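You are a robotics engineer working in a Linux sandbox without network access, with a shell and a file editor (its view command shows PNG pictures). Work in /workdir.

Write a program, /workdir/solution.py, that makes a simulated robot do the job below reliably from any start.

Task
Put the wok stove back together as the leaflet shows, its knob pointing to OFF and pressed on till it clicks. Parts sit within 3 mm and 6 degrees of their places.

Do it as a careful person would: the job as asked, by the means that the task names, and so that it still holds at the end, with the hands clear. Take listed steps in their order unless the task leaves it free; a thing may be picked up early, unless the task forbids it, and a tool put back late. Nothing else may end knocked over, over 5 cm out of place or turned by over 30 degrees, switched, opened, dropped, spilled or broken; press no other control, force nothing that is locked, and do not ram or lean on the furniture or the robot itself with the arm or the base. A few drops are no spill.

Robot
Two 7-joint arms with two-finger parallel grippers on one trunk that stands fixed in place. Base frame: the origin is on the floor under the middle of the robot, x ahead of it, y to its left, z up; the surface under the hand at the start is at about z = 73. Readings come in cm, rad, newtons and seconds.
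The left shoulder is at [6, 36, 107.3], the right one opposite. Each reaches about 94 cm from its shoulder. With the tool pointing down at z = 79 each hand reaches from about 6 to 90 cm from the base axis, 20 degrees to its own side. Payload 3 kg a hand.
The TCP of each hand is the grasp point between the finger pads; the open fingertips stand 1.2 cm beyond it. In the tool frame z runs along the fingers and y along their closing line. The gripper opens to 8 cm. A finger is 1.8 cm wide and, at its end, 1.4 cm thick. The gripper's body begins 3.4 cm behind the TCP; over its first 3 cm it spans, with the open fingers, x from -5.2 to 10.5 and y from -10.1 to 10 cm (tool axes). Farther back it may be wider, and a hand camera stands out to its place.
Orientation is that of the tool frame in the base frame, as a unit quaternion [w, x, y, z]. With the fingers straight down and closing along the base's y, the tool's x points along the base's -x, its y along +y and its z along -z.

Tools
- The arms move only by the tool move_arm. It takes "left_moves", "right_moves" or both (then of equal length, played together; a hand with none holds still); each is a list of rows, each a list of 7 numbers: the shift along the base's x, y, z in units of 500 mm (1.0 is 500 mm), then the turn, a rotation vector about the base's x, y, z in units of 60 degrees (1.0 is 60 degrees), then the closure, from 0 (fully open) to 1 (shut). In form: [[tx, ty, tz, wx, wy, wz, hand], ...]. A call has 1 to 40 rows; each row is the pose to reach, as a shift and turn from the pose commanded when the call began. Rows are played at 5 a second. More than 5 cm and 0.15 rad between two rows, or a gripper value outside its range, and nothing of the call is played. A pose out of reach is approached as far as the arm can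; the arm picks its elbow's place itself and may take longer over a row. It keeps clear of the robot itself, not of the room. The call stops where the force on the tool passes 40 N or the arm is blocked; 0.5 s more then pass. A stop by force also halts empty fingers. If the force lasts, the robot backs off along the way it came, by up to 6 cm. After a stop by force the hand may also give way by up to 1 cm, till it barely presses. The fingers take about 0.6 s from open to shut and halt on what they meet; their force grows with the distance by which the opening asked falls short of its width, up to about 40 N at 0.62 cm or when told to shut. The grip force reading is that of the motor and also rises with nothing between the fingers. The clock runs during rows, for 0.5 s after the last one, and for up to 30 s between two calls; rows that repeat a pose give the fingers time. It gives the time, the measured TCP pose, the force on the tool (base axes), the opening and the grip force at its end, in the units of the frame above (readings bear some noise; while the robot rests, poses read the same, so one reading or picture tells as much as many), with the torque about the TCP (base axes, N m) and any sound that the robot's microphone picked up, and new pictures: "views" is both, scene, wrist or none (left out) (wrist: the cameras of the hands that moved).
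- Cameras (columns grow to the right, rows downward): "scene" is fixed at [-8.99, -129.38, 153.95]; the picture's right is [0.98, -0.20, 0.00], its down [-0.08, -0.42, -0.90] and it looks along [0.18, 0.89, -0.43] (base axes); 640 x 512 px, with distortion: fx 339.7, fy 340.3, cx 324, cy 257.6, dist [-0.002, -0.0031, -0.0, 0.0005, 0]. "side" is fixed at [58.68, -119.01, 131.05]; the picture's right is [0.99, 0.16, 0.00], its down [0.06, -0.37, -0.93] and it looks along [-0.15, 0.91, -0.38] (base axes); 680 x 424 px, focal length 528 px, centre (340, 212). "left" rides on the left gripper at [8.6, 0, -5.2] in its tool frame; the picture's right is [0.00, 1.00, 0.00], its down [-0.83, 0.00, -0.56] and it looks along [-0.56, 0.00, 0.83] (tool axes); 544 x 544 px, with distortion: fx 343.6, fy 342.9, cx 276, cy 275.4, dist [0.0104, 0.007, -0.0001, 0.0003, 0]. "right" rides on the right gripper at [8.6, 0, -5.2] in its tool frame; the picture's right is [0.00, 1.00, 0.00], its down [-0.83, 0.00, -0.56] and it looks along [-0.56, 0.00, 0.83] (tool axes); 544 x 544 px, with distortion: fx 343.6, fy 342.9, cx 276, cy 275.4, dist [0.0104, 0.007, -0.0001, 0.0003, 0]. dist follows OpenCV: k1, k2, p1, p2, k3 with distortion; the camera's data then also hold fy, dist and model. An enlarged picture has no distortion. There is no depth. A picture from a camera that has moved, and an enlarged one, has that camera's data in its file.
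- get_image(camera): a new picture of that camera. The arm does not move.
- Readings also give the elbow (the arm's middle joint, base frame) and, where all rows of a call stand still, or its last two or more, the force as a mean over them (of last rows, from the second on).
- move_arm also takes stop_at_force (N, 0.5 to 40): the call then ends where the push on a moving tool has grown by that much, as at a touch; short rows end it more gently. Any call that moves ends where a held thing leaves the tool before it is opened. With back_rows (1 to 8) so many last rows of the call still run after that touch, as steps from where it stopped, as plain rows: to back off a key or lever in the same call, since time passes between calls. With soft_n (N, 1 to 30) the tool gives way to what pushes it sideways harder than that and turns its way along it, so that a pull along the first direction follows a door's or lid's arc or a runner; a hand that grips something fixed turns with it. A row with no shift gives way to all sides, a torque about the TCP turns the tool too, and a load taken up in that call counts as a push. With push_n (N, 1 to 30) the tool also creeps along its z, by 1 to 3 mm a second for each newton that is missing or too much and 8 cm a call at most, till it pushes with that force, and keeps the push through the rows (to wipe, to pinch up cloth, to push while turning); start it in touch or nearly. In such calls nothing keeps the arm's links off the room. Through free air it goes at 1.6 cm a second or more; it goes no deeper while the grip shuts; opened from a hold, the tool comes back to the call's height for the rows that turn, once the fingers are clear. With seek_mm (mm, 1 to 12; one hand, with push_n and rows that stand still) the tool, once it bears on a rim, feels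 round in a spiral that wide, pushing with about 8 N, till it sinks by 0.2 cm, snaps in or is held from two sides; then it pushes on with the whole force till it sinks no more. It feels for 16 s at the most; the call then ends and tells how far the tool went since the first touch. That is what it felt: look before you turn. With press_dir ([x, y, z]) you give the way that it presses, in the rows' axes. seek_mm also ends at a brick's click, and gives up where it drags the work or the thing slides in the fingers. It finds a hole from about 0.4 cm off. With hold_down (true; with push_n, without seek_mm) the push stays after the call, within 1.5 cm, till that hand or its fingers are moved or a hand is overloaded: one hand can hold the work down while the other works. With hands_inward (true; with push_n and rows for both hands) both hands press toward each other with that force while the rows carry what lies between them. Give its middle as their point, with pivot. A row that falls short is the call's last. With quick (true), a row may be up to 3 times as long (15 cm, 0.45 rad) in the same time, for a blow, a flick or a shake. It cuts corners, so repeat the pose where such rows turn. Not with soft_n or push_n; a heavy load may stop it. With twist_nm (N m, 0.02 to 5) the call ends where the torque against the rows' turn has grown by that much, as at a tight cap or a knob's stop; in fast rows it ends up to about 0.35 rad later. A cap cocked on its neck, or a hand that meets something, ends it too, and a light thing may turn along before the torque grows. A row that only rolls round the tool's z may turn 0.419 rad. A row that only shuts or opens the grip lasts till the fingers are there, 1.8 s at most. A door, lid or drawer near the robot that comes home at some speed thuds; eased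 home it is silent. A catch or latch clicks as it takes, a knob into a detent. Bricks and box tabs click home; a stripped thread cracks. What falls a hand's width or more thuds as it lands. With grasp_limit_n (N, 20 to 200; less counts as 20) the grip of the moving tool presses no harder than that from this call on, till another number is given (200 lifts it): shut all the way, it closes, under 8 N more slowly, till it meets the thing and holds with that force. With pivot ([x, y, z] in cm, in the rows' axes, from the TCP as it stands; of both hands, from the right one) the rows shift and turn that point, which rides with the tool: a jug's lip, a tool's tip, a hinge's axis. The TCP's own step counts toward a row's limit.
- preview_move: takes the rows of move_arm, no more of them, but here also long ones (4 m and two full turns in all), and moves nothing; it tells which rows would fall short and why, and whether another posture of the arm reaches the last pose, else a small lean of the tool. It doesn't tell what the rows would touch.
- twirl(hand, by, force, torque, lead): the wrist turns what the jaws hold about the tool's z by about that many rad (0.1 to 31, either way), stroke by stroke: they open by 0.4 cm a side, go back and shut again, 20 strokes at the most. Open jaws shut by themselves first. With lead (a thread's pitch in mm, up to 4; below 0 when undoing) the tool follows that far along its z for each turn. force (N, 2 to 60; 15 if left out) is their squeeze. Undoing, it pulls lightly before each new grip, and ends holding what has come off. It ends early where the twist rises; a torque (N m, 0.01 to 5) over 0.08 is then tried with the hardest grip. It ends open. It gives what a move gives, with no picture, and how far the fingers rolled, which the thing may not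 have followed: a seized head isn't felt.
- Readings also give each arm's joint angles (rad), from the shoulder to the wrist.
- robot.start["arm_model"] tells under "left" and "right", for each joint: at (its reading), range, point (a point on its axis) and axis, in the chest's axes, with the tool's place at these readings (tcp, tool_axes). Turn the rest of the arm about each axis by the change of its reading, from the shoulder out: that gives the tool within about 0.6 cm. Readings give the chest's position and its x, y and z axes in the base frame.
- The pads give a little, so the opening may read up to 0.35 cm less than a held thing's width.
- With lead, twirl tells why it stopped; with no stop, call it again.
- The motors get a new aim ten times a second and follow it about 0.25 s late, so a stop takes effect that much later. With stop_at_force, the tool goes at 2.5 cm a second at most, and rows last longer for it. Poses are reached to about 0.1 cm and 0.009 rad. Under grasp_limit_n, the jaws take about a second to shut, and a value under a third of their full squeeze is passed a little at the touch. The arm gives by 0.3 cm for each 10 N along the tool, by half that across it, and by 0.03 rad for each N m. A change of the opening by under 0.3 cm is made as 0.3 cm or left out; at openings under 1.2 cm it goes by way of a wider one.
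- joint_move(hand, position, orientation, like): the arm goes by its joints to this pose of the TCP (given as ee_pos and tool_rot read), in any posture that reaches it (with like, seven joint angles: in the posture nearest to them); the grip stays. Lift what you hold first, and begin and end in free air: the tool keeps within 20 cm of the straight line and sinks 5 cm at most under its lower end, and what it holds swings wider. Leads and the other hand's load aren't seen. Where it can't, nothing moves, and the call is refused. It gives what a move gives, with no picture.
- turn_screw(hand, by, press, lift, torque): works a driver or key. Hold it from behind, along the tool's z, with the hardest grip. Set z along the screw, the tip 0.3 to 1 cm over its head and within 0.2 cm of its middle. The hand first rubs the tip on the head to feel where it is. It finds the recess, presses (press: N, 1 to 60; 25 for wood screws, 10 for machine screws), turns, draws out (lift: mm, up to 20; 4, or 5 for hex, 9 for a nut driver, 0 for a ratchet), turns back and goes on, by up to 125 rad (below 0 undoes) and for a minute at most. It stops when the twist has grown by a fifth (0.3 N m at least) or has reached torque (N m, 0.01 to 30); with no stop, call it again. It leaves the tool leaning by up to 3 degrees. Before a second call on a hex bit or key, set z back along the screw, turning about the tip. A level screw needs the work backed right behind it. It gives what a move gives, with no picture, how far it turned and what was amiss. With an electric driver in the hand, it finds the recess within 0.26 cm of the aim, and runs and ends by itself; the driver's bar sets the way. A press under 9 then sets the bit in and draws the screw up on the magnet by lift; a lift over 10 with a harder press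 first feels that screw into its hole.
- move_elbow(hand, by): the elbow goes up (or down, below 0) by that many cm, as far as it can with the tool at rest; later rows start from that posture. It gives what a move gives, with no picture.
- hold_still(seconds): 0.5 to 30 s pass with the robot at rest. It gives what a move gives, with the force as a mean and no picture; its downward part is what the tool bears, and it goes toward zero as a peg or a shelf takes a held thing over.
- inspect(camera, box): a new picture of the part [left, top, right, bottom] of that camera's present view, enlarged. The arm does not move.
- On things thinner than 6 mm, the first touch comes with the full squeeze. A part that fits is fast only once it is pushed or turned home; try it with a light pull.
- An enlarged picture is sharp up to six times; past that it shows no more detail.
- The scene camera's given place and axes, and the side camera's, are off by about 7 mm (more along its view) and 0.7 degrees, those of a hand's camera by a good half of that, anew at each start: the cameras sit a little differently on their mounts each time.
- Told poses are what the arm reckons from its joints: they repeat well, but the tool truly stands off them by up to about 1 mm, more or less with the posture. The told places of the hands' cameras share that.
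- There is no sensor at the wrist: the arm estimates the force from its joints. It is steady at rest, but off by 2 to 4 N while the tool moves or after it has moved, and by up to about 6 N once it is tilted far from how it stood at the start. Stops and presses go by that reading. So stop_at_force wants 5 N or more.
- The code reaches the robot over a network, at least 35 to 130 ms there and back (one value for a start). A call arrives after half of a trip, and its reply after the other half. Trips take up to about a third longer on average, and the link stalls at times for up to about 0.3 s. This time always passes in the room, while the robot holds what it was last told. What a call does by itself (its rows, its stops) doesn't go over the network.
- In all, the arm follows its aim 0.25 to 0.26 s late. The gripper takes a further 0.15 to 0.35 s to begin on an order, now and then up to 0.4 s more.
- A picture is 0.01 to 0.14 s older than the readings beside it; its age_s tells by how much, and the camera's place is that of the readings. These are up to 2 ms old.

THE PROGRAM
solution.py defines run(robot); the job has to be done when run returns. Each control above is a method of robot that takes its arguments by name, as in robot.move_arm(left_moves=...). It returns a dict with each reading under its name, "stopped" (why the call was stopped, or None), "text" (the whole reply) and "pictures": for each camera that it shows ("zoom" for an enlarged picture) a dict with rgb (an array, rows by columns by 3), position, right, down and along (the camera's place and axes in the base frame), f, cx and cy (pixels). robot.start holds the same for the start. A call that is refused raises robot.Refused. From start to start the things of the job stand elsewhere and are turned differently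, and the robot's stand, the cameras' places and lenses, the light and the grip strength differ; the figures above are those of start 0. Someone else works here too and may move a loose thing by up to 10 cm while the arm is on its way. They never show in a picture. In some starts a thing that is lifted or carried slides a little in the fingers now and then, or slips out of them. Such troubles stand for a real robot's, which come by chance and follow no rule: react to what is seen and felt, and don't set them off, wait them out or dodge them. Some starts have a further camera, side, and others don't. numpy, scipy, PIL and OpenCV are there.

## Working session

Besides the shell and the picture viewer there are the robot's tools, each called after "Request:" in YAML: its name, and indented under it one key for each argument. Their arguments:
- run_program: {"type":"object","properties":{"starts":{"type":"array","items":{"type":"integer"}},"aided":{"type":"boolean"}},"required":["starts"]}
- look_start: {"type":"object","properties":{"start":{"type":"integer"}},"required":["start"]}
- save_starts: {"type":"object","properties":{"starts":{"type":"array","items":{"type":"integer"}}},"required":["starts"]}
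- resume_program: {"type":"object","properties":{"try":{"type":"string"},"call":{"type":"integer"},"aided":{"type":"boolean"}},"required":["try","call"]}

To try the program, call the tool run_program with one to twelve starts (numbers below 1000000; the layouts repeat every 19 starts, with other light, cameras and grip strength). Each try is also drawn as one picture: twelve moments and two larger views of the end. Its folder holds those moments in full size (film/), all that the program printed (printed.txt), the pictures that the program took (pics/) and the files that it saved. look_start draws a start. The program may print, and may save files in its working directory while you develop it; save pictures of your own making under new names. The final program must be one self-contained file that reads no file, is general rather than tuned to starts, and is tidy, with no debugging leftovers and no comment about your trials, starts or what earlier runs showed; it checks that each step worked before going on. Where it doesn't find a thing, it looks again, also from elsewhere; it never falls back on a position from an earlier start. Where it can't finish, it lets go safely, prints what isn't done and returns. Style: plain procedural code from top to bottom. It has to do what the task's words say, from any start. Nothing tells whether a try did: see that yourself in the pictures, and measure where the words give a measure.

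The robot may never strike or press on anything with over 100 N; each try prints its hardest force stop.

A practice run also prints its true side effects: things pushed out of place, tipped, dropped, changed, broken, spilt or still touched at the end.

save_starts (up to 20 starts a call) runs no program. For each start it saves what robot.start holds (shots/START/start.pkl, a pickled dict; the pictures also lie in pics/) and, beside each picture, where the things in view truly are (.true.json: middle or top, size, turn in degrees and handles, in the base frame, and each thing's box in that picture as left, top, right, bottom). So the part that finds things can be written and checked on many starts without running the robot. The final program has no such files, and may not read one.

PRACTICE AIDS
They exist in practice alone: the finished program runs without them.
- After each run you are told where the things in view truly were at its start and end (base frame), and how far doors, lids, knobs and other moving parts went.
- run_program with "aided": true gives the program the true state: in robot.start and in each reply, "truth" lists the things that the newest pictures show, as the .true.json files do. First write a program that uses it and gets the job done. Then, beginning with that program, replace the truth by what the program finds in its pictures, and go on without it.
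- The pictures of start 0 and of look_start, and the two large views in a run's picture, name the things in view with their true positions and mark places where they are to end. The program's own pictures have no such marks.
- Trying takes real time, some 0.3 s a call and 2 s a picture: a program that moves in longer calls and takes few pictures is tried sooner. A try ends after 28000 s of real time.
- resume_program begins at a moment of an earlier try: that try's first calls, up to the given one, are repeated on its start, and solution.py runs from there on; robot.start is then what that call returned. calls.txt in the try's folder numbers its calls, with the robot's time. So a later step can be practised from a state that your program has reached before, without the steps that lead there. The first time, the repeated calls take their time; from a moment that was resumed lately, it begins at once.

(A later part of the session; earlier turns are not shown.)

```bash
cd /workdir/dev/src; cat g_work.py
```

```text
# ---------------------------------------------------------------- handling the parts

def take_hold(job, item, stops):
    """Closes in on a part, measuring it anew on the way, and grips it. Gives the arm that holds it, or None."""
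    for distance in (11, 4):
        plan = plan_move(job, item, stops) or plan_move(job, item, [])
        if plan is None:
            forget(item)
            return None
        arm = plan.arm
        grip(arm, plan.width + APPROACH_SLACK if distance < 5 else OPEN)
        planned_for = item.pose
        if not go(job, arm, within_reach(arm, backed_off(job, item.pose @ plan.grasp, distance), 0.4)):
            return None
        if not seen_again(job, arm, item):
            return None
    if tilt_of(inverse(planned_for) @ item.pose) > 12:
        return None
    goal = item.pose @ plan.grasp
    near = backed_off(job, goal, 3)
    glide(arm, near, 1)
    glide(arm, goal, 0.4, stop_at_force=14)
    if np.linalg.norm((arm.tool - goal)[:3, 3]) < 0.35:
        grip(arm, 0)
        if abs(arm.opening - plan.width) < 0.45:
            if item.kind.reversible and plan.grasp[2, 2] > 0:
                item.pose = item.pose @ overturned(item.kind.shape)
            arm.load = SimpleNamespace(item=item, pose=inverse(arm.tool) @ item.pose, width=plan.width)
            forget(item)
            return arm
        grip(arm, plan.width + APPROACH_SLACK)
    glide(arm, near, 1)
    return None


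def pick_up(job, item, stops):
    arm = take_hold(job, item, stops)
    if arm:
        glide(arm, raised(arm.aim, 2.5), 0.6)
    return arm


def measure_load(arm):
    """Measures how the part sits in the fingers."""
    kind, guess = arm.load.item.kind, arm.tool @ arm.load.pose
    pose = measure_held(look(arm, thing(kind.shape, guess, 1.8)), kind, guess, arm.tool)
    if pose is not None:
        arm.load.pose = inverse(arm.tool) @ pose


def measure_stove(job, arm):
    """Measures the stove in the same camera and posture as the held part, so that their errors cancel."""
    stove, score = refit_stove(look(arm), arm.stove, screens(job)[1:] + held_by(arm), 0.6, (0,), SLIDING)
    job.stove = stove if score > 0.5 else arm.stove


def steer(arm, goal):
    """Brings the held part's foot to its goal more exactly than the joints' friction would."""
    foot = arm.load.pose[:3, 3]
    glide(arm, goal, 0.5)
    for _ in range(4):
        miss = (carry(goal, foot) - carry(arm.tool, foot)) * [1, 1, 0]
        if np.linalg.norm(miss) < 0.02:
            break
        play(arm, [shift(*0.6 * miss) @ arm.aim] * 2)


def beside(arm, pose):
    """A support's dark foot and the hole for it show well only side by side."""
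    return shift(*2.8 * pose[:3, 1] * np.sign(pose[:3, 1] @ (arm.shoulder - pose[:3, 3]))) @ pose


def hover(job, arm, slot):
    """Holds the part over its seat, or another slot, till it is measured to be in line. Gives the tool's goal."""
    item, kind = arm.load.item, arm.load.item.kind
    for looks in range(6):
        place = job.stove @ raised(item.seat, kind.glides) if slot is None else slot
        if not kind.keyed:
            place = place @ turn("z", heading_of((inverse(place) @ arm.tool @ arm.load.pose)[:3, 0]))
        goal = pose_for(job, arm, alike(kind, place), arm.aim)
        if goal is None:
            return None
        over = raised(beside(arm, goal) if kind is SUPPORT else goal, kind.entry + (1.0 if looks else 2.0))
        if looks and np.linalg.norm((over - arm.tool)[:3, 3]) < 0.5 and tilt_of(inverse(over) @ arm.tool) < 3:
            return goal
        if not (go(job, arm, raised(over, 0.5)) and glide(arm, over)):
            return None
        measure_load(arm)
        if slot is None:
            measure_stove(job, arm)
    return None


def press(arm, goal, force):
    """Pushes down ever harder, keeping the tool over its goal, till something snaps in or the push is firm."""
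    for _ in range(25):
        aside = ((goal - arm.tool)[:3, 3] + 0.01 * arm.force) * [1, 1, 0]
        step = np.clip(0.015 * (force + 1 - arm.force[2]), 0.08, 0.25)
        free = play(arm, [shift(*0.6 * aside - step * UP) @ arm.aim] * 2)
        if not free or arm.snapped or arm.force[2] > force or (goal - arm.tool)[2, 3] > 0.35:
            break
    glide(arm, raised(goal, (arm.tool - goal)[2, 3]))


def lower(arm, goal):
    """Lowers the held part into a seat. Gives how far short of it the part stopped."""
    kind = arm.load.item.kind
    arm.snapped = False
    steer(arm, raised(goal, kind.entry + 0.25))
    glide(arm, raised(arm.aim, -kind.entry - 0.35), 0.15, stop_at_force=10)
    if (arm.tool - goal)[2, 3] > 0.8 * kind.entry:
        play(arm, [arm.aim] * 5, push_n=12, seek_mm=3, press_dir=[0, 0, -1])
    short = (arm.tool - goal)[2, 3]
    if short < 0.8 * kind.entry and (short > 0.12 or kind.tight):
        press(arm, goal, kind.tight or 15)
    return (arm.tool - goal)[2, 3]


def let_go(arm):
    load, arm.load = arm.load, None
    grip(arm, load.width + load.item.kind.slack)
    load.item.pose = arm.tool @ load.pose
    glide(arm, raised(arm.aim, 4), 0.8)
    grip(arm, OPEN)
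    glide(arm, raised(arm.aim, 3))


def put_down(job, arm, slot=None):
    """Sets the held part into its seat, or another slot, and lets go. Tells whether it went in."""
    entry = arm.load.item.kind.entry
    for _ in range(4):
        goal = hover(job, arm, slot)
        if goal is None:
            break
        if lower(arm, goal) < max(0.2, entry - 1.0):
            let_go(arm)
            return True
        glide(arm, raised(goal, entry + 1.0), 0.5)
    return False


def stand_on_board(job, arm, attitude):
    """Sets the held part down on a free place of the board, if the hand can. Tells whether it could."""
    for place in free_places(job, arm.load.item):
        goal = pose_for(job, arm, spun(place @ attitude), arm.aim)
        if goal is not None and go(job, arm, raised(goal, 3)):
            glide(arm, raised(goal, -2.0), 0.2, stop_at_force=8)
            let_go(arm)
            return True
    return False


def hand_over(job, giver):
    """Holds out a part's top side for the other hand to take. Gives the arm that holds it in the end."""
    item = giver.load.item
    place = shift(58, 0, job.stove[2, 3] + 21) @ turn("x", 90 * giver.side)
    goal = pose_for(job, giver, spun(place), giver.aim)
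    if goal is None or not go(job, giver, goal):
        return giver
    measure_load(giver)
    job.giving_hand = hand_at(giver.tool, giver.opening)
    item.pose = giver.tool @ giver.load.pose
    taker = take_hold(job, item, [spun(place) for place in free_places(job, item)[:1]])
    item.pose, job.giving_hand = None, []
    if taker is None:
        return giver
    giver.load = None
    grip(giver, giver.opening + 1.5)
    glide(giver, giver.aim @ shift(0, 0, -10), 1)
    measure_load(taker)
    return taker


def set_aside(job, arm):
    """Puts the held part where it can be taken anew: a support back into its slot, others upright on the board."""
    item = arm.load.item
    if item.kind is SUPPORT and put_down(job, arm, item.last_seen):
        return
    if not stand_on_board(job, arm, np.eye(4)):
        arm = hand_over(job, arm)
        if not any(stand_on_board(job, arm, attitude) for attitude in (np.eye(4), overturned(item.kind.shape))):
            raise Stuck(f"there is no way to set the {item.kind.name} down")


def drag_poses(job, arm, track):
    """The tool's poses that take the held support's foot along a track, turning with the arm; or None."""
    best, limit = None, np.inf
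    for degrees in range(0, 360, 10):
        places = [point @ turn("z", degrees + heading_of(point[:3, 3] - arm.shoulder)) for point in track]
        costs, poses = zip(*[best_pose(job, arm, arm.load.item, [place], inverse(arm.load.pose), 1.0, arm.aim, least=0)
                             for place in places])
        if sum(costs) < limit:
            best, limit = poses, sum(costs)
    return best


def drag_track(job, item, height):
    """Places at some height in a part's hole, from where it is to the stove's left, away from the leaflet."""
    along, start = job.stove[:3, :3] @ [0.08, 1, 0], item.pose[:3, 3] + height * UP
    return [shift(*start + far * along) for far in np.linspace(0, 26 - carry(inverse(job.stove), start)[1], 12)]


def hook_and_drag(job, arm, item):
    """Lowers the held support's foot into a part's hole and pulls the part along."""
    for looks in range(6):
        poses = drag_poses(job, arm, drag_track(job, item, 1.4))
        if poses is None:
            return
        if looks:
            steer(arm, raised(poses[0], 1.7))
            glide(arm, raised(arm.aim, -1.7), 0.15, stop_at_force=7)
            if (arm.tool - poses[0])[2, 3] < 0.4:
                glide(arm, poses[-1], 0.5, stop_at_force=12)
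                item.pose = shift(*(arm.tool @ arm.load.pose)[:2, 3], item.pose[2, 3])
                glide(arm, raised(arm.aim, 3), 0.4)
                return
            glide(arm, raised(poses[0], 2.5), 0.5)
        if not go(job, arm, raised(beside(arm, poses[0]), 2.5)):
            return
        measure_load(arm)
        if not seen_again(job, arm, item):
            return


def drag_out(job, item):
    """Gets a part out from behind the stove, where no hand can take it, with a support for a hook."""
    if clearance([thing(item.kind.shape, place) for place in drag_track(job, item, 0)], screens(job, item)) < 0.3:
        raise Stuck(f"the {item.kind.name} can neither be reached nor dragged out")
    hook = next(other for other in job.items if other.kind is SUPPORT)
    locate(job, hook)
    arm = pick_up(job, hook, [spun(place) for place in drag_track(job, item, 0.9)[::11]])
    if arm is not None:
        hook_and_drag(job, arm, item)
        set_aside(job, arm)


def make_room(job, item):
    """For a part that no hand can take: moves aside the loose part in the way, or drags it out, or looks again."""
    for other in job.items:
        if other is not item and not other.seated and other.pose is not None and other.kind is not SUPPORT:
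            without = SimpleNamespace(**{**vars(job), "items": [one for one in job.items if one is not other]})
            if np.linalg.norm((other.pose - item.pose)[:3, 3]) < 16 and plan_move(without, item, []):
                arm = pick_up(job, other, [])
                return arm and set_aside(job, arm)
    x, y, _ = carry(inverse(job.stove), item.pose[:3, 3])
    if item.kind is CROWN and x > 12 and abs(y) < 22:
        drag_out(job, item)
    else:
        forget(item)


def is_seated(job, item, limit=0.28):
    off = inverse(job.stove @ item.seat) @ item.pose
    turned = abs(heading_of(off[:3, 0])) if item.kind.keyed else 0
    return np.linalg.norm(off[:3, 3]) < limit and tilt_of(off) < 4 and turned < 4


def press_with_tips(arm, item):
    """Presses a part home with the shut fingers, from where the hand stands over it."""
    grip(arm, 0)
    top = item.pose[2, 3] + height_of(item.kind.shape)
    glide(arm, raised(arm.aim, top + 1.8 - arm.aim[2, 3]), 1)
    glide(arm, raised(arm.aim, -1.0), 0.15, stop_at_force=8)
    press(arm, arm.tool, 35)
    glide(arm, raised(arm.aim, 5))
    grip(arm, OPEN)


def nudge_poses(rim, lean):
    """Poses in which a flat side of the shut fingers touches a point of a rim; the rim's x points outward."""
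    by_edge = [rim @ turn("y", -lean) @ shift(0.9, 0, 0.6) @ turn("z", degrees) for degrees in (0, 180)]
    by_back = [rim @ turn("x", side * lean) @ shift(1.45, 0, 0.6) @ turn("z", degrees)
               for side in (1, -1) for degrees in (90, -90)]
    return [pose @ DOWN for pose in by_edge + by_back]


def nudge(job, item):
    """Pushes a ring that lies off its seat to the middle; straight, or else along the gap between two supports."""
    shape, off = item.kind.shape, carry(inverse(job.stove), item.pose[:3, 3])[:2]
    for heading, lean, arm in product((heading_of(off), 90 * round(heading_of(off) / 90)), range(0, 41, 10), job.arms):
        rim = arm.stove @ item.seat @ turn("z", heading) @ shift(radius_of(shape) - 0.08, 0, height_of(shape))
        goal = best_pose(job, arm, item, nudge_poses(rim, lean), np.eye(4), 0, arm.aim)[1]
        if goal is not None:
            outside = shift(*(np.linalg.norm(off) + 0.4) * rim[:3, 0]) @ goal
            grip(arm, 0)
            if go(job, arm, raised(outside, 3)):
                if glide(arm, outside, 0.4, stop_at_force=8):
                    glide(arm, goal, 0.1, stop_at_force=8)
                glide(arm, raised(outside, (arm.aim - outside)[2, 3]), 0.2)
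                glide(arm, raised(outside, 7), 1)
            grip(arm, OPEN)
            return


def check_rings(job):
    """The rings sit loosely on shallow steps and may shift. Tells whether the upper one sits well in the end.

    It is pushed back if it can be, else it is to be put on anew unless the crown is in the fingers' way.
    """
    arm = job.arms[0]
    for item in [item for item in job.items if item.seated and item.kind in (FLAME_RING, RING_CAP)][-1:]:
        seat = job.stove @ item.seat
        for yaw, limit in (0, 0.18), (30, 0.18), (-30, 0.22), (0, 0.28):
            go(job, arm, viewpoint(arm, seat[:3, 3], 24, yaw, 5))
            measure_stove(job, arm)
            item.pose = sight(job, arm, item, job.stove @ item.seat, resting=False)
            if item.pose is not None and is_seated(job, item, limit):
                return True
            if item.pose is not None and np.linalg.norm((item.pose - seat)[:3, 3]) < 1.5 and limit < 0.28:
                nudge(job, item)
        if not any(other.seated and other.kind is CROWN for other in job.items):
            item.seated, item.astray, item.last_seen = False, True, seat
        return False
    return True


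def try_to_install(job, item):
    """One go at taking a part to its seat; what comes of it is checked in a picture."""
    for other in job.items:
        if other is item or other.astray:
            locate(job, other)
    if plan_move(job, item, []) is None:
        return make_room(job, item)
    arm = pick_up(job, item, [alike(item.kind, job.stove @ raised(item.seat, item.kind.glides))])
    if arm is None:
        return
    pointer_unseen = item.kind is KNOB and tilt_of(item.last_seen) > 45
    if pointer_unseen or not put_down(job, arm):
        set_aside(job, arm)
        return check_rings(job)
    item.pose = job.stove @ item.seat if item.kind is SUPPORT else raised(item.pose, -item.kind.glides)
    item.astray = False
    if item.kind is KNOB and not arm.snapped:
        press_with_tips(arm, item)
    if seen_again(job, arm, item, resting=False):
        item.seated = is_seated(job, item) and (arm.snapped or item.kind is not KNOB)
    else:
        item.astray = True


def assemble(job):
    while not all(item.seated for item in job.items):
        item = next(item for item in job.items if not item.seated)
        if item.tries == 12:
            raise Stuck(f"the {item.kind.name} could not be brought into its seat")
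        item.tries += 1
        with suppress(Dropped):
            try_to_install(job, item)
        if item.seated and item.kind is CENTRE_CAP:
            check_rings(job)
    if not check_rings(job):
        raise Stuck("the ring cap has shifted on its seat")


def stand_clear(job):
    """Lowers whatever is still held till it rests, lets go of it and takes both hands away."""
    for arm in job.arms:
        if arm.load:
            with suppress(Dropped):
                glide(arm, raised(arm.aim, -40), 0.3, stop_at_force=8)
                let_go(arm)
    for arm in job.arms:
        go(job, arm, rest_pose(arm))


def run(robot):
    items = [SimpleNamespace(kind=kind, seat=seat, pose=None, last_seen=shift(66, 0, TABLE_GUESS),
                             seated=False, astray=False, tries=0)
             for kind in LEAFLET_ORDER for seat in kind.seats]
    job = SimpleNamespace(arms=[make_arm(robot, hand) for hand in ("right", "left")],
                          stove=None, board=None, holders=[], giving_hand=[], items=items)
    try:
        locate_stove(job)
        for arm, station in zip(job.arms, STATIONS):
            calibrate(job, arm)
            survey(job, station)
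        assemble(job)
    except (Stuck, robot.Refused) as trouble:
        left_over = ", ".join(item.kind.name for item in items if not item.seated)
        print(f"Not done: {trouble}. Still to go on: {left_over or 'nothing else'}.")
    stand_clear(job)
```

```bash
cd /workdir/dev; cat build.py; cat debug.py; cat odd.py; python3 build.py debug
```

```text
import sys,glob
src=''.join(open(f).read() for f in sorted(glob.glob('/workdir/dev/src/*.py')))
open('/workdir/dev/sol.py','w').write(src)
for a in sys.argv[1:]: src+='\n\n'+open('/workdir/dev/%s.py'%a).read()
open('/workdir/solution.py','w').write(src)
import pickle,time,functools
np.set_printoptions(precision=2,suppress=True,linewidth=190)
DBG=SimpleNamespace(n=0,calls=0,job=None,clock=0,save=True,force=0)
_LOG=open('log.txt','w')
def _say(*a): print('[%d %.0fs]'%(DBG.calls,DBG.clock),*a,file=_LOG,flush=True)
def _p(P): return 'None' if P is None else '%s t%.1f h%.1f'%(P[:3,3],tilt_of(P),heading_of(P[:3,0]))
def _draw(view,items,name):
    im=(255*(view.rgb/255.)**(1/1.3)).astype(np.uint8)
    for shape,pose,others in items:
        for u in project(view,visible_edges(view,shape,pose,others)[0]):
            cv2.circle(im,(int(u[0]*16),int(u[1]*16)),12,(0,255,0),-1,cv2.LINE_AA,4)
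    cv2.imwrite('d%03d_%s.jpg'%(DBG.calls,name.replace(' ','_')),im[::-1,::-1,::-1])
_NAMES={id(v):k for k,v in list(globals().items()) if k.isupper() and hasattr(v,'edges')}
_NAMES.update({id(k.shape):k.name for k in LEAFLET_ORDER})
def _keep(view,name,guess,pose,others,**k):
    p=view.raw[0]; q={a:p[a] for a in('f','cx','cy')}; q['png']=cv2.imencode('.png',p['rgb'])[1]
    arm=DBG.arm
    pickle.dump(dict(picture=q,camera=view.camera,tool=arm.tool,opening=arm.opening,hand=arm.hand,name=name,guess=guess,pose=pose,held=arm.load is not None,
        others=[(_NAMES.get(id(o.shape)),o.pose,o.margin) for o in others],**k),open('v%03d_%s.pkl'%(DBG.calls,name.replace(' ','_')),'wb'))
def _wrap(name):
    def deco(f):
        old=globals()[name]
        globals()[name]=lambda *a,**k: f(old,*a,**k)
    return deco
class _Robot:
    def __init__(s,r): s.r=r; s.start=r.start; s.Refused=r.Refused
    def __getattr__(s,n):
        f=getattr(s.r,n)
        def g(**k):
            r=f(**k); DBG.calls+=1; DBG.clock=r.get('clock',DBG.clock)
            if r.get('stopped') : _say('STOP',r['stopped'],{h:r[h+'_force'] for h in HANDS if h+'_moves' in k})
            for key in r:
                if 'out of reach' in key: _say('SHORT',key[:5],str(r[key])[:120])
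                if 'sound' in key or 'hear' in key: _say('SOUND',key,r[key])
            return r
        return g
@_wrap('run')
def _(old,robot): t=time.process_time(); old(_Robot(robot)); _say('cpu',round(time.process_time()-t))
@_wrap('make_view')
def _(old,picture,camera,in_front):
    v=old(picture,camera,in_front); v.raw=(picture,camera,in_front[0].pose); return v
@_wrap('look')
def _(old,arm,*a,**k): DBG.arm=arm; return old(arm,*a,**k)
@_wrap('polish')
def _(old,*a,**k):
    r=old(*a,**k); DBG.scores.append(round(r[1],2)); DBG.poses.append(r); return r
def _m(old,view,kind,guess,others,*a,**k):
    DBG.scores=[]; DBG.poses=[]; r=old(view,kind,guess,others,*a)
    if k: others=[]
    if not DBG.poses:
        Q=guess if r is None else r; DBG.poses=[(Q,0)]; DBG.scores=[round(fit([view],kind.shape,Q,others,FINE[3:])[1],2)]
    P=best_of(DBG.poses)[0] if r is None else r
    _say('  measure',kind.name,DBG.scores,'OK' if r is not None else 'NO',_p(P),'moved',(P-guess)[:3,3],'%.1fdeg'%tilt_of(inverse(guess)@P))
    _keep(view,kind.name,guess,P,others,standing=not k.get('held'),score=max(DBG.scores))
    _draw(view,[(not k.get('held') and kind.standing or kind.shape,P,others)],kind.name)
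    return r
_wrap('measure')(_m)
_wrap('measure_held')(lambda *a: _m(*a,held=True))
@_wrap('feel_plate')
def _(old,job,arm): z=job.stove[2,3]; old(job,arm); _say('rise %.2f'%(job.stove[2,3]-z))
@_wrap('refit_stove')
def _(old,view,pose,others,*a):
    r=old(view,pose,others,*a)
    if others: _keep(view,'stove',pose,r[0],others)
    if others: _say('  stove %.2f'%r[1],_p(r[0]),'moved',(r[0]-pose)[:3,3]); _draw(view,[(STOVE,r[0],others)],'stove')
    return r
@_wrap('calibrate')
def _(old,job,arm): DBG.job=job; old(job,arm); _say('calibrated',arm.hand,_p(job.stove),arm.mount_error[:3,3])
@_wrap('survey')
def _(old,job,station): _say('survey',station); old(job,station); _say('missing',[i.kind.name for i in job.items if i.pose is None])
@_wrap('plan_move')
def _(old,job,item,seat,*a):
    t=time.process_time(); r=old(job,item,seat,*a)
    if r is None: _say('plan',item.kind.name,None)
    else:
        P=item.pose@r.grasp
        _say('plan',item.kind.name,r.arm.hand,'w%.1f'%r.width,'cost %.1f yaw %.0f lean %.0f'%(r.cost,yaw_of(r.arm,P),180-tilt_of(r.grasp)),r.grasp[:3,3],'reach %.1f (%.1fs)'%(spare_reach(r.arm,P),time.process_time()-t))
    return r
@_wrap('pick_up')
def _(old,job,item,*a):
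    r=old(job,item,*a); _say('PICKED' if r else 'PICK FAILED',item.kind.name,r and r.opening); return r
@_wrap('lower')
def _(old,arm,goal,*a):
    r=old(arm,goal,*a); _say('lower short %.2f'%r,'off',(inverse(goal@arm.load.pose)@arm.tool@arm.load.pose)[:3,3],'yaw %.0f reach %.1f'%(yaw_of(arm,goal),spare_reach(arm,goal))); return r
@_wrap('press')
def _(old,arm,goal,*a):
    DBG.trace=[]; r=old(arm,goal,*a); _say('press',' '.join('%s%s'%((t-goal)[:3,3],f) for t,f in DBG.trace[-3:]),len(DBG.trace)); return r
DBG.trace=[]
@_wrap('play')
def _(old,arm,*a,**k):
    o=arm.opening
    try: r=old(arm,*a,**k)
    except Dropped: _say('DROPPED at',_p(arm.tool),'picked at',DBG.picked); raise
    DBG.trace.append((arm.tool,arm.force))
    if arm.load is None: DBG.picked=arm.tool[:3,3]
    if arm.load is not None and abs(o-arm.opening)>0.06 and arm.asked==0: _say('OPENING CHANGED',o,arm.opening,_p(arm.tool))
    return r
@_wrap('is_seated')
def _(old,job,item,*a):
    r=old(job,item,*a); _say('SEATED' if r else 'NOT SEATED',item.kind.name,_p(inverse(job.stove@item.seat)@item.pose)); return r
def _note(name):
    @_wrap(name)
    def _(old,*a,**k):
        _say('BEGIN',name); r=old(*a,**k); _say('END',name,r); return r
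for _n in('make_room','check_rings','unwind','stand_on_board','set_aside','hook_and_drag','drag_out','press_with_tips','nudge'): _note(_n)
@_wrap('hand_over')
def _(old,job,arm): _say('BEGIN hand_over',arm.hand); r=old(job,arm); _say('END hand_over',r.hand); return r
@_wrap('rummage')
def _(old,job,item,station):
    DBG.wide=True; DBG.item=item; t=time.process_time(); old(job,item,station); _say('END rummage',item.kind.name,np.array(station),_p(item.pose),'%.0fs'%(time.process_time()-t))
@_wrap('view_from')
def _(old,job,station):
    arm,view=old(job,station)
    if getattr(DBG,'wide',0): DBG.wide=False; _keep(view,'wide '+DBG.item.kind.name,None,None,scenery(job),station=station,stove=job.stove,board=job.board)
    return arm,view
import sys,glob,re,numpy as np
for d in sorted(glob.glob('/workdir/runs/%s*'%sys.argv[1])):
    L=(open(d+'/printed.txt').read()+open(d+'/log.txt').read()).split('\n'); s=int(d.split('start')[1]); print('==',d[14:],'layout',s%19,L[-2][:40] if len(L)>1 else '')
    started=False; nos=0
    for l in L:
        if ' plan ' in l: started=True
        show=False
        if not l.startswith('['): show=bool(l.strip())
        elif any(k in l for k in('STOP','FAILED','NOT SEATED','None','CHANGED','DROPPED','SHORT','END ')): show=True
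        elif 'SOUND' in l: show='snap' not in l
        elif started and 'survey' in l: show=True
        elif started and ' measure ' in l:
            m=np.array(re.search(r'moved \[(.*?)\]',l).group(1).split(),float); deg=float(re.search(r'([\d.]+)deg',l).group(1))
            show=' NO ' in l or np.linalg.norm(m)>0.7 or deg>3
        elif ' stove ' in l: show=float(l.split('stove ')[1][:4])<0.56
        elif 'lower short' in l: show=abs(float(l.split('short ')[1].split()[0]))>0.15
        elif ' plan ' in l: show=float(l.split('cost ')[1].split()[0])>9
        if show: print('  ',l.replace('stopped in row','row').replace('the force on the tool changed by as much as was asked; the commanded pose now lies on the row\'s line, as far along as the tool got','force')[:190])
    if not any('snap' in l for l in L): print('   !! no snap')
```

Request:
run_program:
  starts: [121,122,123,124,125,126,127,128,129,130,131,132]

```text
start 121: the program ran to its end; ended at 704 s after 445 calls; force stops 0; side effects: none; picture: runs/051_start121/film.png
truly, at the start (base frame, cm): drip pan middle [81.6, 40.1, 75.0], turned 118.0 degrees; burner base middle [82.8, -17.5, 76.5], turned -90.0 degrees; flame ring middle [82.8, -30.5, 74.9], turned -90.0 degrees; ring cap middle [68.8, -30.5, 74.9], turned -90.0 degrees; burner crown middle [71.3, -17.5, 75.5], turned -90.0 degrees; centre cap middle [50.1, -16.6, 73.8], turned -161.0 degrees; wok support middle [63.6, 39.0, 78.8], turned 0.0 degrees; wok support middle [63.6, 33.5, 78.8], turned 0.0 degrees; wok support middle [63.6, 28.0, 78.8], turned 0.0 degrees; wok support middle [63.6, 22.5, 78.8], turned 0.0 degrees; gas knob middle [56.3, -26.0, 75.4], turned 23.0 degrees; wok stove middle [72.9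, 3.0, 78.6], turned -90.0 degrees
truly, at the end (base frame, cm): drip pan middle [74.1, 3.0, 82.0], turned 123.0 degrees; burner base middle [74.0, 3.0, 83.6], turned -90.0 degrees; flame ring middle [74.1, 3.0, 84.3], turned -90.0 degrees; ring cap middle [74.1, 3.0, 85.0], turned -90.0 degrees; burner crown middle [74.1, 3.0, 85.5], turned -90.0 degrees; centre cap middle [74.1, 3.0, 86.9], turned -161.0 degrees; wok support middle [67.7, 9.4, 85.8], turned 134.0 degrees; wok support middle [80.4, 9.4, 85.8], turned 45.0 degrees; wok support middle [67.7, -3.3, 85.8], turned -135.0 degrees; wok support middle [80.5, -3.3, 85.8], turned -45.0 degrees; gas knob middle [61.1, 3.0, 82.5], turned -90.0 degrees

start 122: the program ran to its end; ended at 680 s after 437 calls; force stops 0; side effects: none; picture: runs/051_start122/film.png
truly, at the start (base frame, cm): drip pan middle [75.2, 35.0, 75.0], turned -49.0 degrees; burner base middle [77.8, -22.5, 76.5], turned -90.0 degrees; flame ring middle [77.8, -35.5, 74.9], turned -90.0 degrees; ring cap middle [63.8, -35.5, 74.9], turned -90.0 degrees; burner crown middle [66.6, -24.9, 75.5], turned -178.0 degrees; centre cap middle [45.6, -20.7, 73.8], turned 0.0 degrees; wok support middle [58.6, 34.0, 78.8], turned 0.0 degrees; wok support middle [58.6, 28.5, 78.8], turned 0.0 degrees; wok support middle [58.6, 23.0, 78.8], turned 0.0 degrees; wok support middle [58.6, 17.5, 78.8], turned 0.0 degrees; gas knob middle [54.0, -38.1, 75.4], turned -108.0 degrees; wok stove middle [67.9, -2.0, 78.6], turned -90.0 degrees; blue draining board middle [67.3, -2.0, 74.5], turned -90.0 degrees; stove leaflet middle [94.3, -32.0, 86.3], turned -90.0 degrees
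truly, at the end (base frame, cm): drip pan middle [69.2, -2.0, 82.0], turned -55.0 degrees; burner base middle [69.1, -2.0, 83.6], turned -90.0 degrees; flame ring middle [69.0, -1.9, 84.3], turned -90.0 degrees; ring cap middle [69.1, -1.9, 85.0], turned -89.0 degrees; burner crown middle [69.1, -2.0, 85.5], turned -172.0 degrees; centre cap middle [69.1, -2.0, 86.9], turned 1.0 degrees; wok support middle [62.8, -8.3, 85.8], turned -135.0 degrees; wok support middle [62.7, 4.4, 85.8], turned 135.0 degrees; wok support middle [75.4, 4.4, 85.8], turned 45.0 degrees; wok support middle [75.5, -8.3, 85.8], turned -45.0 degrees; gas knob middle [56.1, -2.0, 82.5], turned -89.0 degrees

start 123: the program ran to its end; ended at 661 s after 421 calls; force stops 0; side effects: none; picture: runs/051_start123/film.png
truly, at the start (base frame, cm): drip pan middle [73.2, 37.6, 75.0], turned 14.0 degrees; burner base middle [77.8, -12.5, 76.5], turned -90.0 degrees; flame ring middle [76.0, -27.4, 74.9], turned -4.0 degrees; ring cap middle [63.8, -25.5, 74.9], turned -90.0 degrees; burner crown middle [66.3, -12.5, 75.5], turned -90.0 degrees; centre cap middle [52.5, -10.4, 75.0], turned -32.0 degrees; wok support middle [58.6, 44.0, 78.8], turned 0.0 degrees; wok support middle [58.6, 38.5, 78.8], turned 0.0 degrees; wok support middle [58.6, 33.0, 78.8], turned 0.0 degrees; wok support middle [58.6, 27.5, 78.8], turned 0.0 degrees; gas knob middle [45.3, -18.6, 74.2], turned -124.0 degrees; wok stove middle [67.9, 8.0, 78.6], turned -90.0 degrees; blue draining board middle [67.3, 8.0, 74.5], turned -90.0 degrees
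truly, at the end (base frame, cm): drip pan middle [69.2, 8.0, 82.0], turned 16.0 degrees; burner base middle [69.1, 8.1, 83.6], turned -90.0 degrees; flame ring middle [69.0, 8.0, 84.3], turned -4.0 degrees; ring cap middle [69.1, 8.0, 85.0], turned -90.0 degrees; burner crown middle [69.1, 8.0, 85.5], turned -90.0 degrees; centre cap middle [69.1, 8.0, 86.9], turned -32.0 degrees; wok support middle [75.5, 1.7, 85.8], turned -45.0 degrees; wok support middle [62.8, 14.4, 85.8], turned 135.0 degrees; wok support middle [75.4, 14.3, 85.8], turned 45.0 degrees; wok support middle [62.8, 1.6, 85.8], turned -135.0 degrees; gas knob middle [56.1, 8.0, 82.5], turned -89.0 degrees; green tray middle [42.3, -68.5, 74.5], turned -90.0 degrees

start 124: the program ran to its end; ended at 710 s after 436 calls; force stops 1, the hardest at 40 N; side effects: none; picture: runs/051_start124/film.png
truly, at the start (base frame, cm): drip pan middle [83.3, 33.9, 75.0], turned 151.0 degrees; burner base middle [82.8, -17.5, 76.5], turned -90.0 degrees; flame ring middle [82.8, -30.5, 74.9], turned -90.0 degrees; ring cap middle [68.8, -30.5, 74.9], turned -90.0 degrees; burner crown middle [71.3, -17.5, 75.5], turned -90.0 degrees; centre cap middle [64.0, -14.1, 75.0], turned -4.0 degrees; wok support middle [63.6, 39.0, 78.8], turned 0.0 degrees; wok support middle [63.6, 33.5, 78.8], turned 0.0 degrees; wok support middle [63.6, 28.0, 78.8], turned 0.0 degrees; wok support middle [63.6, 22.5, 78.8], turned 0.0 degrees; gas knob middle [54.0, -34.9, 74.9], turned -99.0 degrees; wok stove middle [72.9, 3.0, 78.6], turned -90.0 degrees; blue draining board middle [72.3, 3.0, 74.5], turned -90.0 degrees
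truly, at the end (base frame, cm): drip pan middle [74.1, 3.0, 82.0], turned 150.0 degrees; burner base middle [74.1, 3.0, 83.6], turned -90.0 degrees; flame ring middle [74.1, 3.0, 84.3], turned -89.0 degrees; ring cap middle [74.1, 3.0, 85.0], turned -89.0 degrees; burner crown middle [74.1, 3.0, 85.5], turned -134.0 degrees; centre cap middle [74.1, 3.0, 86.9], turned -4.0 degrees; wok support middle [67.7, 9.4, 85.8], turned 135.0 degrees; wok support middle [67.8, -3.3, 85.8], turned -135.0 degrees; wok support middle [80.4, 9.4, 85.8], turned 45.0 degrees; wok support middle [80.5, -3.4, 85.8], turned -45.0 degrees; gas knob middle [61.1, 3.0, 82.5], turned -90.0 degrees

start 125: the program ran to its end; ended at 707 s after 428 calls; force stops 0; side effects: none; picture: runs/051_start125/film.png
truly, at the start (base frame, cm): drip pan middle [80.9, 41.5, 75.0], turned 93.0 degrees; burner base middle [77.8, -12.5, 76.5], turned -90.0 degrees; flame ring middle [76.5, -28.0, 74.9], turned 9.0 degrees; ring cap middle [61.5, -25.5, 74.9], turned -113.0 degrees; burner crown middle [66.3, -12.5, 75.5], turned -90.0 degrees; centre cap middle [54.3, -13.8, 75.0], turned -88.0 degrees; wok support middle [58.6, 44.0, 78.8], turned 0.0 degrees; wok support middle [58.6, 38.5, 78.8], turned 0.0 degrees; wok support middle [58.6, 33.0, 78.8], turned 0.0 degrees; wok support middle [58.6, 27.5, 78.8], turned 0.0 degrees; gas knob middle [48.2, -28.1, 74.2], turned 139.0 degrees; wok stove middle [67.9, 8.0, 78.6], turned -90.0 degrees; stove leaflet middle [94.3, -22.0, 86.3], turned -90.0 degrees; blue draining board middle [67.3, 8.0, 74.5], turned -90.0 degrees
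truly, at the end (base frame, cm): drip pan middle [69.1, 8.0, 82.0], turned 92.0 degrees; burner base middle [69.1, 8.0, 83.6], turned -90.0 degrees; flame ring middle [69.0, 8.0, 84.3], turned 9.0 degrees; ring cap middle [69.0, 8.1, 85.0], turned -113.0 degrees; burner crown middle [69.0, 8.0, 85.5], turned -90.0 degrees; centre cap middle [69.1, 8.0, 86.9], turned -89.0 degrees; wok support middle [75.4, 1.7, 85.8], turned -45.0 degrees; wok support middle [62.7, 14.4, 85.8], turned 134.0 degrees; wok support middle [75.4, 14.4, 85.8], turned 45.0 degrees; wok support middle [62.7, 1.7, 85.8], turned -135.0 degrees; gas knob middle [56.1, 8.0, 82.5], turned -90.0 degrees; green tray middle [42.3, -68.5, 74.5], turned -90.0 degrees

start 126: the program ran to its end; ended at 747 s after 451 calls; force stops 0; side effects: none; picture: runs/051_start126/film.png
truly, at the start (base frame, cm): drip pan middle [84.0, 24.2, 75.0], turned 45.0 degrees; burner base middle [77.8, -22.5, 76.5], turned -90.0 degrees; flame ring middle [77.8, -35.5, 74.9], turned -90.0 degrees; ring cap middle [62.3, -43.9, 74.5], turned -77.0 degrees; burner crown middle [66.3, -22.5, 75.5], turned -90.0 degrees; centre cap middle [49.1, -24.7, 74.0], turned -151.0 degrees; wok support middle [58.6, 34.0, 78.8], turned 0.0 degrees; wok support middle [58.6, 28.5, 78.8], turned 0.0 degrees; wok support middle [58.6, 23.0, 78.8], turned 0.0 degrees; wok support middle [58.6, 17.5, 78.8], turned 0.0 degrees; gas knob middle [59.0, -32.8, 75.4], turned 43.0 degrees; wok stove middle [67.9, -2.0, 78.6], turned -90.0 degrees; blue draining board middle [67.3, -2.0, 74.5], turned -90.0 degrees
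truly, at the end (base frame, cm): drip pan middle [69.1, -2.0, 82.0], turned 49.0 degrees; burner base middle [69.1, -2.0, 83.6], turned -90.0 degrees; flame ring middle [69.1, -2.0, 84.3], turned -91.0 degrees; ring cap middle [69.1, -2.1, 85.0], turned -76.0 degrees; burner crown middle [69.1, -2.0, 85.5], turned -90.0 degrees; centre cap middle [69.1, -2.0, 86.9], turned -151.0 degrees; wok support middle [75.5, 4.4, 85.8], turned 45.0 degrees; wok support middle [58.6, 28.5, 78.8], turned 0.0 degrees; wok support middle [58.6, 22.4, 78.8], turned 0.0 degrees; wok support middle [75.5, -8.3, 85.8], turned -45.0 degrees; gas knob middle [59.0, -32.8, 75.4], turned 42.0 degrees
Not done: the wok support could not be brought into its seat. Still to go on: wok support, wok support, gas knob.

start 127: the program ran to its end; ended at 692 s after 441 calls; force stops 0; side effects: none; picture: runs/051_start127/film.png
truly, at the start (base frame, cm): drip pan middle [88.1, 38.6, 75.0], turned 3.0 degrees; burner base middle [82.8, -12.5, 76.5], turned -90.0 degrees; flame ring middle [82.8, -25.5, 74.9], turned -90.0 degrees; ring cap middle [68.8, -32.5, 74.8], turned -12.0 degrees; burner crown middle [73.6, -13.5, 75.5], turned 17.0 degrees; centre cap middle [53.7, 7.1, 74.0], turned -59.0 degrees; wok support middle [63.6, 44.0, 78.8], turned 0.0 degrees; wok support middle [63.6, 38.5, 78.8], turned 0.0 degrees; wok support middle [63.6, 33.0, 78.8], turned 0.0 degrees; wok support middle [63.6, 27.5, 78.8], turned 0.0 degrees; gas knob middle [63.2, -22.0, 75.4], turned 68.0 degrees; wok stove middle [72.9, 8.0, 78.6], turned -90.0 degrees; blue draining board middle [72.3, 8.0, 74.5], turned -90.0 degrees
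truly, at the end (base frame, cm): drip pan middle [74.1, 8.0, 82.0], turned -13.0 degrees; burner base middle [74.1, 8.1, 83.6], turned -90.0 degrees; flame ring middle [74.1, 8.0, 84.3], turned -46.0 degrees; ring cap middle [74.0, 8.0, 85.0], turned 1.0 degrees; burner crown middle [74.1, 8.1, 85.5], turned -14.0 degrees; centre cap middle [74.1, 8.0, 86.9], turned -58.0 degrees; wok support middle [67.7, 14.4, 85.8], turned 135.0 degrees; wok support middle [67.8, 1.7, 85.8], turned -135.0 degrees; wok support middle [80.4, 1.7, 85.8], turned -45.0 degrees; wok support middle [80.4, 14.4, 85.8], turned 45.0 degrees; gas knob middle [61.1, 8.0, 82.5], turned -89.0 degrees; green tray middle [47.3, -68.5, 74.5], turned -90.0 degrees

start 128: the program ran to its end; ended at 704 s after 425 calls; force stops 0; side effects: none; picture: runs/051_start128/film.png
truly, at the start (base frame, cm): drip pan middle [76.8, 33.9, 75.0], turned -122.0 degrees; burner base middle [77.8, -22.5, 76.5], turned -90.0 degrees; flame ring middle [77.8, -35.5, 74.9], turned -90.0 degrees; ring cap middle [63.8, -35.5, 74.9], turned -90.0 degrees; burner crown middle [66.3, -22.5, 75.5], turned -90.0 degrees; centre cap middle [49.0, -6.6, 74.0], turned -88.0 degrees; wok support middle [58.6, 34.0, 78.8], turned 0.0 degrees; wok support middle [58.6, 28.5, 78.8], turned 0.0 degrees; wok support middle [58.6, 23.0, 78.8], turned 0.0 degrees; wok support middle [58.6, 17.5, 78.8], turned 0.0 degrees; gas knob middle [46.6, -28.6, 74.2], turned 144.0 degrees; wok stove middle [67.9, -2.0, 78.6], turned -90.0 degrees; stove leaflet middle [94.3, -32.0, 86.3], turned -90.0 degrees; blue draining board middle [67.3, -2.0, 74.5], turned -90.0 degrees
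truly, at the end (base frame, cm): drip pan middle [69.2, -1.9, 82.0], turned -124.0 degrees; burner base middle [69.1, -2.0, 83.6], turned -90.0 degrees; flame ring middle [69.1, -1.9, 84.3], turned -88.0 degrees; ring cap middle [69.1, -1.9, 85.0], turned -90.0 degrees; burner crown middle [69.2, -2.0, 85.5], turned -90.0 degrees; centre cap middle [69.2, -2.0, 86.9], turned -87.0 degrees; wok support middle [75.4, 4.4, 85.8], turned 45.0 degrees; wok support middle [62.8, -8.3, 85.8], turned -135.0 degrees; wok support middle [75.5, -8.3, 85.8], turned -45.0 degrees; wok support middle [62.7, 4.4, 85.8], turned 135.0 degrees; gas knob middle [56.1, -2.0, 82.5], turned -90.0 degrees

start 129: the program ran to its end; ended at 767 s after 473 calls; force stops 0; side effects: none; picture: runs/051_start129/film.png
truly, at the start (base frame, cm): drip pan middle [85.2, 23.5, 74.9], turned -159.0 degrees; burner base middle [77.8, -22.5, 76.5], turned -90.0 degrees; flame ring middle [76.3, -37.4, 74.9], turned 150.0 degrees; ring cap middle [60.2, -43.2, 74.6], turned -26.0 degrees; burner crown middle [68.1, -20.7, 75.5], turned -179.0 degrees; centre cap middle [48.8, 6.8, 74.0], turned 43.0 degrees; wok support middle [58.6, 34.0, 78.8], turned 0.0 degrees; wok support middle [58.6, 28.5, 78.8], turned 0.0 degrees; wok support middle [58.6, 23.0, 78.8], turned 0.0 degrees; wok support middle [58.6, 17.5, 78.8], turned 0.0 degrees; gas knob middle [54.3, -26.6, 75.4], turned -81.0 degrees; wok stove middle [67.9, -2.0, 78.6], turned -90.0 degrees; blue draining board middle [67.3, -2.0, 74.5], turned -90.0 degrees; stove leaflet middle [94.3, -32.0, 86.3], turned -90.0 degrees
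truly, at the end (base frame, cm): drip pan middle [69.0, -2.0, 82.0], turned -158.0 degrees; burner base middle [69.2, -1.9, 83.6], turned -89.0 degrees; flame ring middle [69.2, -1.9, 84.3], turned 159.0 degrees; ring cap middle [69.2, -2.0, 85.0], turned -24.0 degrees; burner crown middle [69.1, -1.9, 85.5], turned -178.0 degrees; centre cap middle [69.1, -2.0, 86.9], turned 44.0 degrees; wok support middle [75.5, -8.3, 85.8], turned -45.0 degrees; wok support middle [75.4, 4.4, 85.8], turned 45.0 degrees; wok support middle [62.8, 4.4, 85.8], turned 135.0 degrees; wok support middle [62.7, -8.3, 85.8], turned -135.0 degrees; gas knob middle [56.1, -2.0, 82.5], turned -90.0 degrees

start 130: the program ran to its end; ended at 659 s after 423 calls; force stops 1, the hardest at 51 N; side effects: none; picture: runs/051_start130/film.png
truly, at the start (base frame, cm): drip pan middle [81.2, 24.0, 75.0], turned 47.0 degrees; burner base middle [77.8, -22.5, 76.5], turned -90.0 degrees; flame ring middle [77.0, -40.8, 74.9], turned 79.0 degrees; ring cap middle [61.3, -43.3, 74.6], turned 21.0 degrees; burner crown middle [66.3, -22.5, 75.5], turned -90.0 degrees; centre cap middle [49.2, -25.0, 74.4], turned 92.0 degrees; wok support middle [58.6, 34.0, 78.8], turned 0.0 degrees; wok support middle [58.6, 28.5, 78.8], turned 0.0 degrees; wok support middle [58.6, 23.0, 78.8], turned 0.0 degrees; wok support middle [58.6, 17.5, 78.8], turned 0.0 degrees; gas knob middle [57.0, -31.0, 75.4], turned 60.0 degrees; wok stove middle [67.9, -2.0, 78.6], turned -90.0 degrees; blue draining board middle [67.3, -2.0, 74.5], turned -90.0 degrees; stove leaflet middle [94.9, -33.2, 86.3], turned -90.0 degrees
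truly, at the end (base frame, cm): drip pan middle [69.1, -2.0, 82.0], turned 50.0 degrees; burner base middle [69.2, -2.0, 83.6], turned -93.0 degrees; flame ring middle [69.2, -2.0, 84.3], turned 62.0 degrees; ring cap middle [69.1, -2.0, 85.0], turned 15.0 degrees; burner crown middle [69.2, -2.0, 85.5], turned -87.0 degrees; centre cap middle [69.2, -2.1, 86.9], turned 95.0 degrees; wok support middle [75.4, -8.3, 85.8], turned -45.0 degrees; wok support middle [62.8, -8.3, 85.8], turned -135.0 degrees; wok support middle [62.7, 4.4, 85.8], turned 135.0 degrees; wok support middle [75.4, 4.4, 85.8], turned 45.0 degrees; gas knob middle [56.1, -2.0, 82.5], turned -91.0 degrees

start 131: the program ran to its end; ended at 689 s after 427 calls; force stops 0; side effects: none; picture: runs/051_start131/film.png
truly, at the start (base frame, cm): drip pan middle [78.0, 34.6, 75.0], turned -22.0 degrees; burner base middle [77.8, -17.5, 76.5], turned -90.0 degrees; flame ring middle [77.8, -30.5, 74.9], turned -90.0 degrees; ring cap middle [63.8, -30.5, 74.9], turned -90.0 degrees; burner crown middle [67.8, -14.9, 75.5], turned 151.0 degrees; centre cap middle [53.8, -18.7, 75.0], turned -47.0 degrees; wok support middle [58.6, 39.0, 78.8], turned 0.0 degrees; wok support middle [58.6, 33.5, 78.8], turned 0.0 degrees; wok support middle [58.6, 28.0, 78.8], turned 0.0 degrees; wok support middle [58.6, 22.5, 78.8], turned 0.0 degrees; gas knob middle [54.0, -33.6, 75.4], turned 27.0 degrees; wok stove middle [67.9, 3.0, 78.6], turned -90.0 degrees; blue draining board middle [67.3, 3.0, 74.5], turned -90.0 degrees; stove leaflet middle [94.3, -27.0, 86.3], turned -90.0 degrees
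truly, at the end (base frame, cm): drip pan middle [69.1, 3.1, 82.0], turned -20.0 degrees; burner base middle [69.1, 3.0, 83.6], turned -90.0 degrees; flame ring middle [69.0, 3.0, 84.3], turned -90.0 degrees; ring cap middle [69.2, 3.0, 85.0], turned -88.0 degrees; burner crown middle [69.1, 3.0, 85.5], turned 151.0 degrees; centre cap middle [69.1, 3.0, 86.9], turned -47.0 degrees; wok support middle [62.8, -3.3, 85.8], turned -135.0 degrees; wok support middle [62.7, 9.4, 85.8], turned 135.0 degrees; wok support middle [75.4, 9.4, 85.8], turned 45.0 degrees; wok support middle [75.5, -3.3, 85.8], turned -45.0 degrees; gas knob middle [56.1, 3.0, 82.5], turned -88.0 degrees

start 132: the program ran to its end; ended at 685 s after 421 calls; force stops 0; side effects: none; picture: runs/051_start132/film.png
truly, at the start (base frame, cm): drip pan middle [77.6, 35.3, 75.0], turned -50.0 degrees; burner base middle [77.8, -22.5, 76.5], turned -90.0 degrees; flame ring middle [76.4, -42.7, 74.8], turned 175.0 degrees; ring cap middle [63.8, -35.5, 74.9], turned -90.0 degrees; burner crown middle [66.3, -22.5, 75.5], turned -90.0 degrees; centre cap middle [53.3, -21.8, 75.0], turned -11.0 degrees; wok support middle [58.6, 34.0, 78.8], turned 0.0 degrees; wok support middle [58.6, 28.5, 78.8], turned 0.0 degrees; wok support middle [58.6, 23.0, 78.8], turned 0.0 degrees; wok support middle [58.6, 17.5, 78.8], turned 0.0 degrees; gas knob middle [48.2, -32.0, 74.2], turned 165.0 degrees; wok stove middle [67.9, -2.0, 78.6], turned -90.0 degrees; blue draining board middle [67.3, -2.0, 74.5], turned -90.0 degrees
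truly, at the end (base frame, cm): drip pan middle [69.1, -2.0, 82.0], turned -55.0 degrees; burner base middle [69.1, -2.0, 83.6], turned -90.0 degrees; flame ring middle [69.1, -1.9, 84.3], turned 175.0 degrees; ring cap middle [69.1, -1.9, 85.0], turned -90.0 degrees; burner crown middle [69.1, -2.0, 85.5], turned -90.0 degrees; centre cap middle [69.1, -2.0, 86.9], turned -11.0 degrees; wok support middle [75.5, -8.3, 85.8], turned -45.0 degrees; wok support middle [75.5, 4.4, 85.8], turned 45.0 degrees; wok support middle [62.8, 4.4, 85.8], turned 134.0 degrees; wok support middle [62.7, -8.4, 85.8], turned -134.0 degrees; gas knob middle [56.1, -2.0, 82.5], turned -90.0 degrees
```

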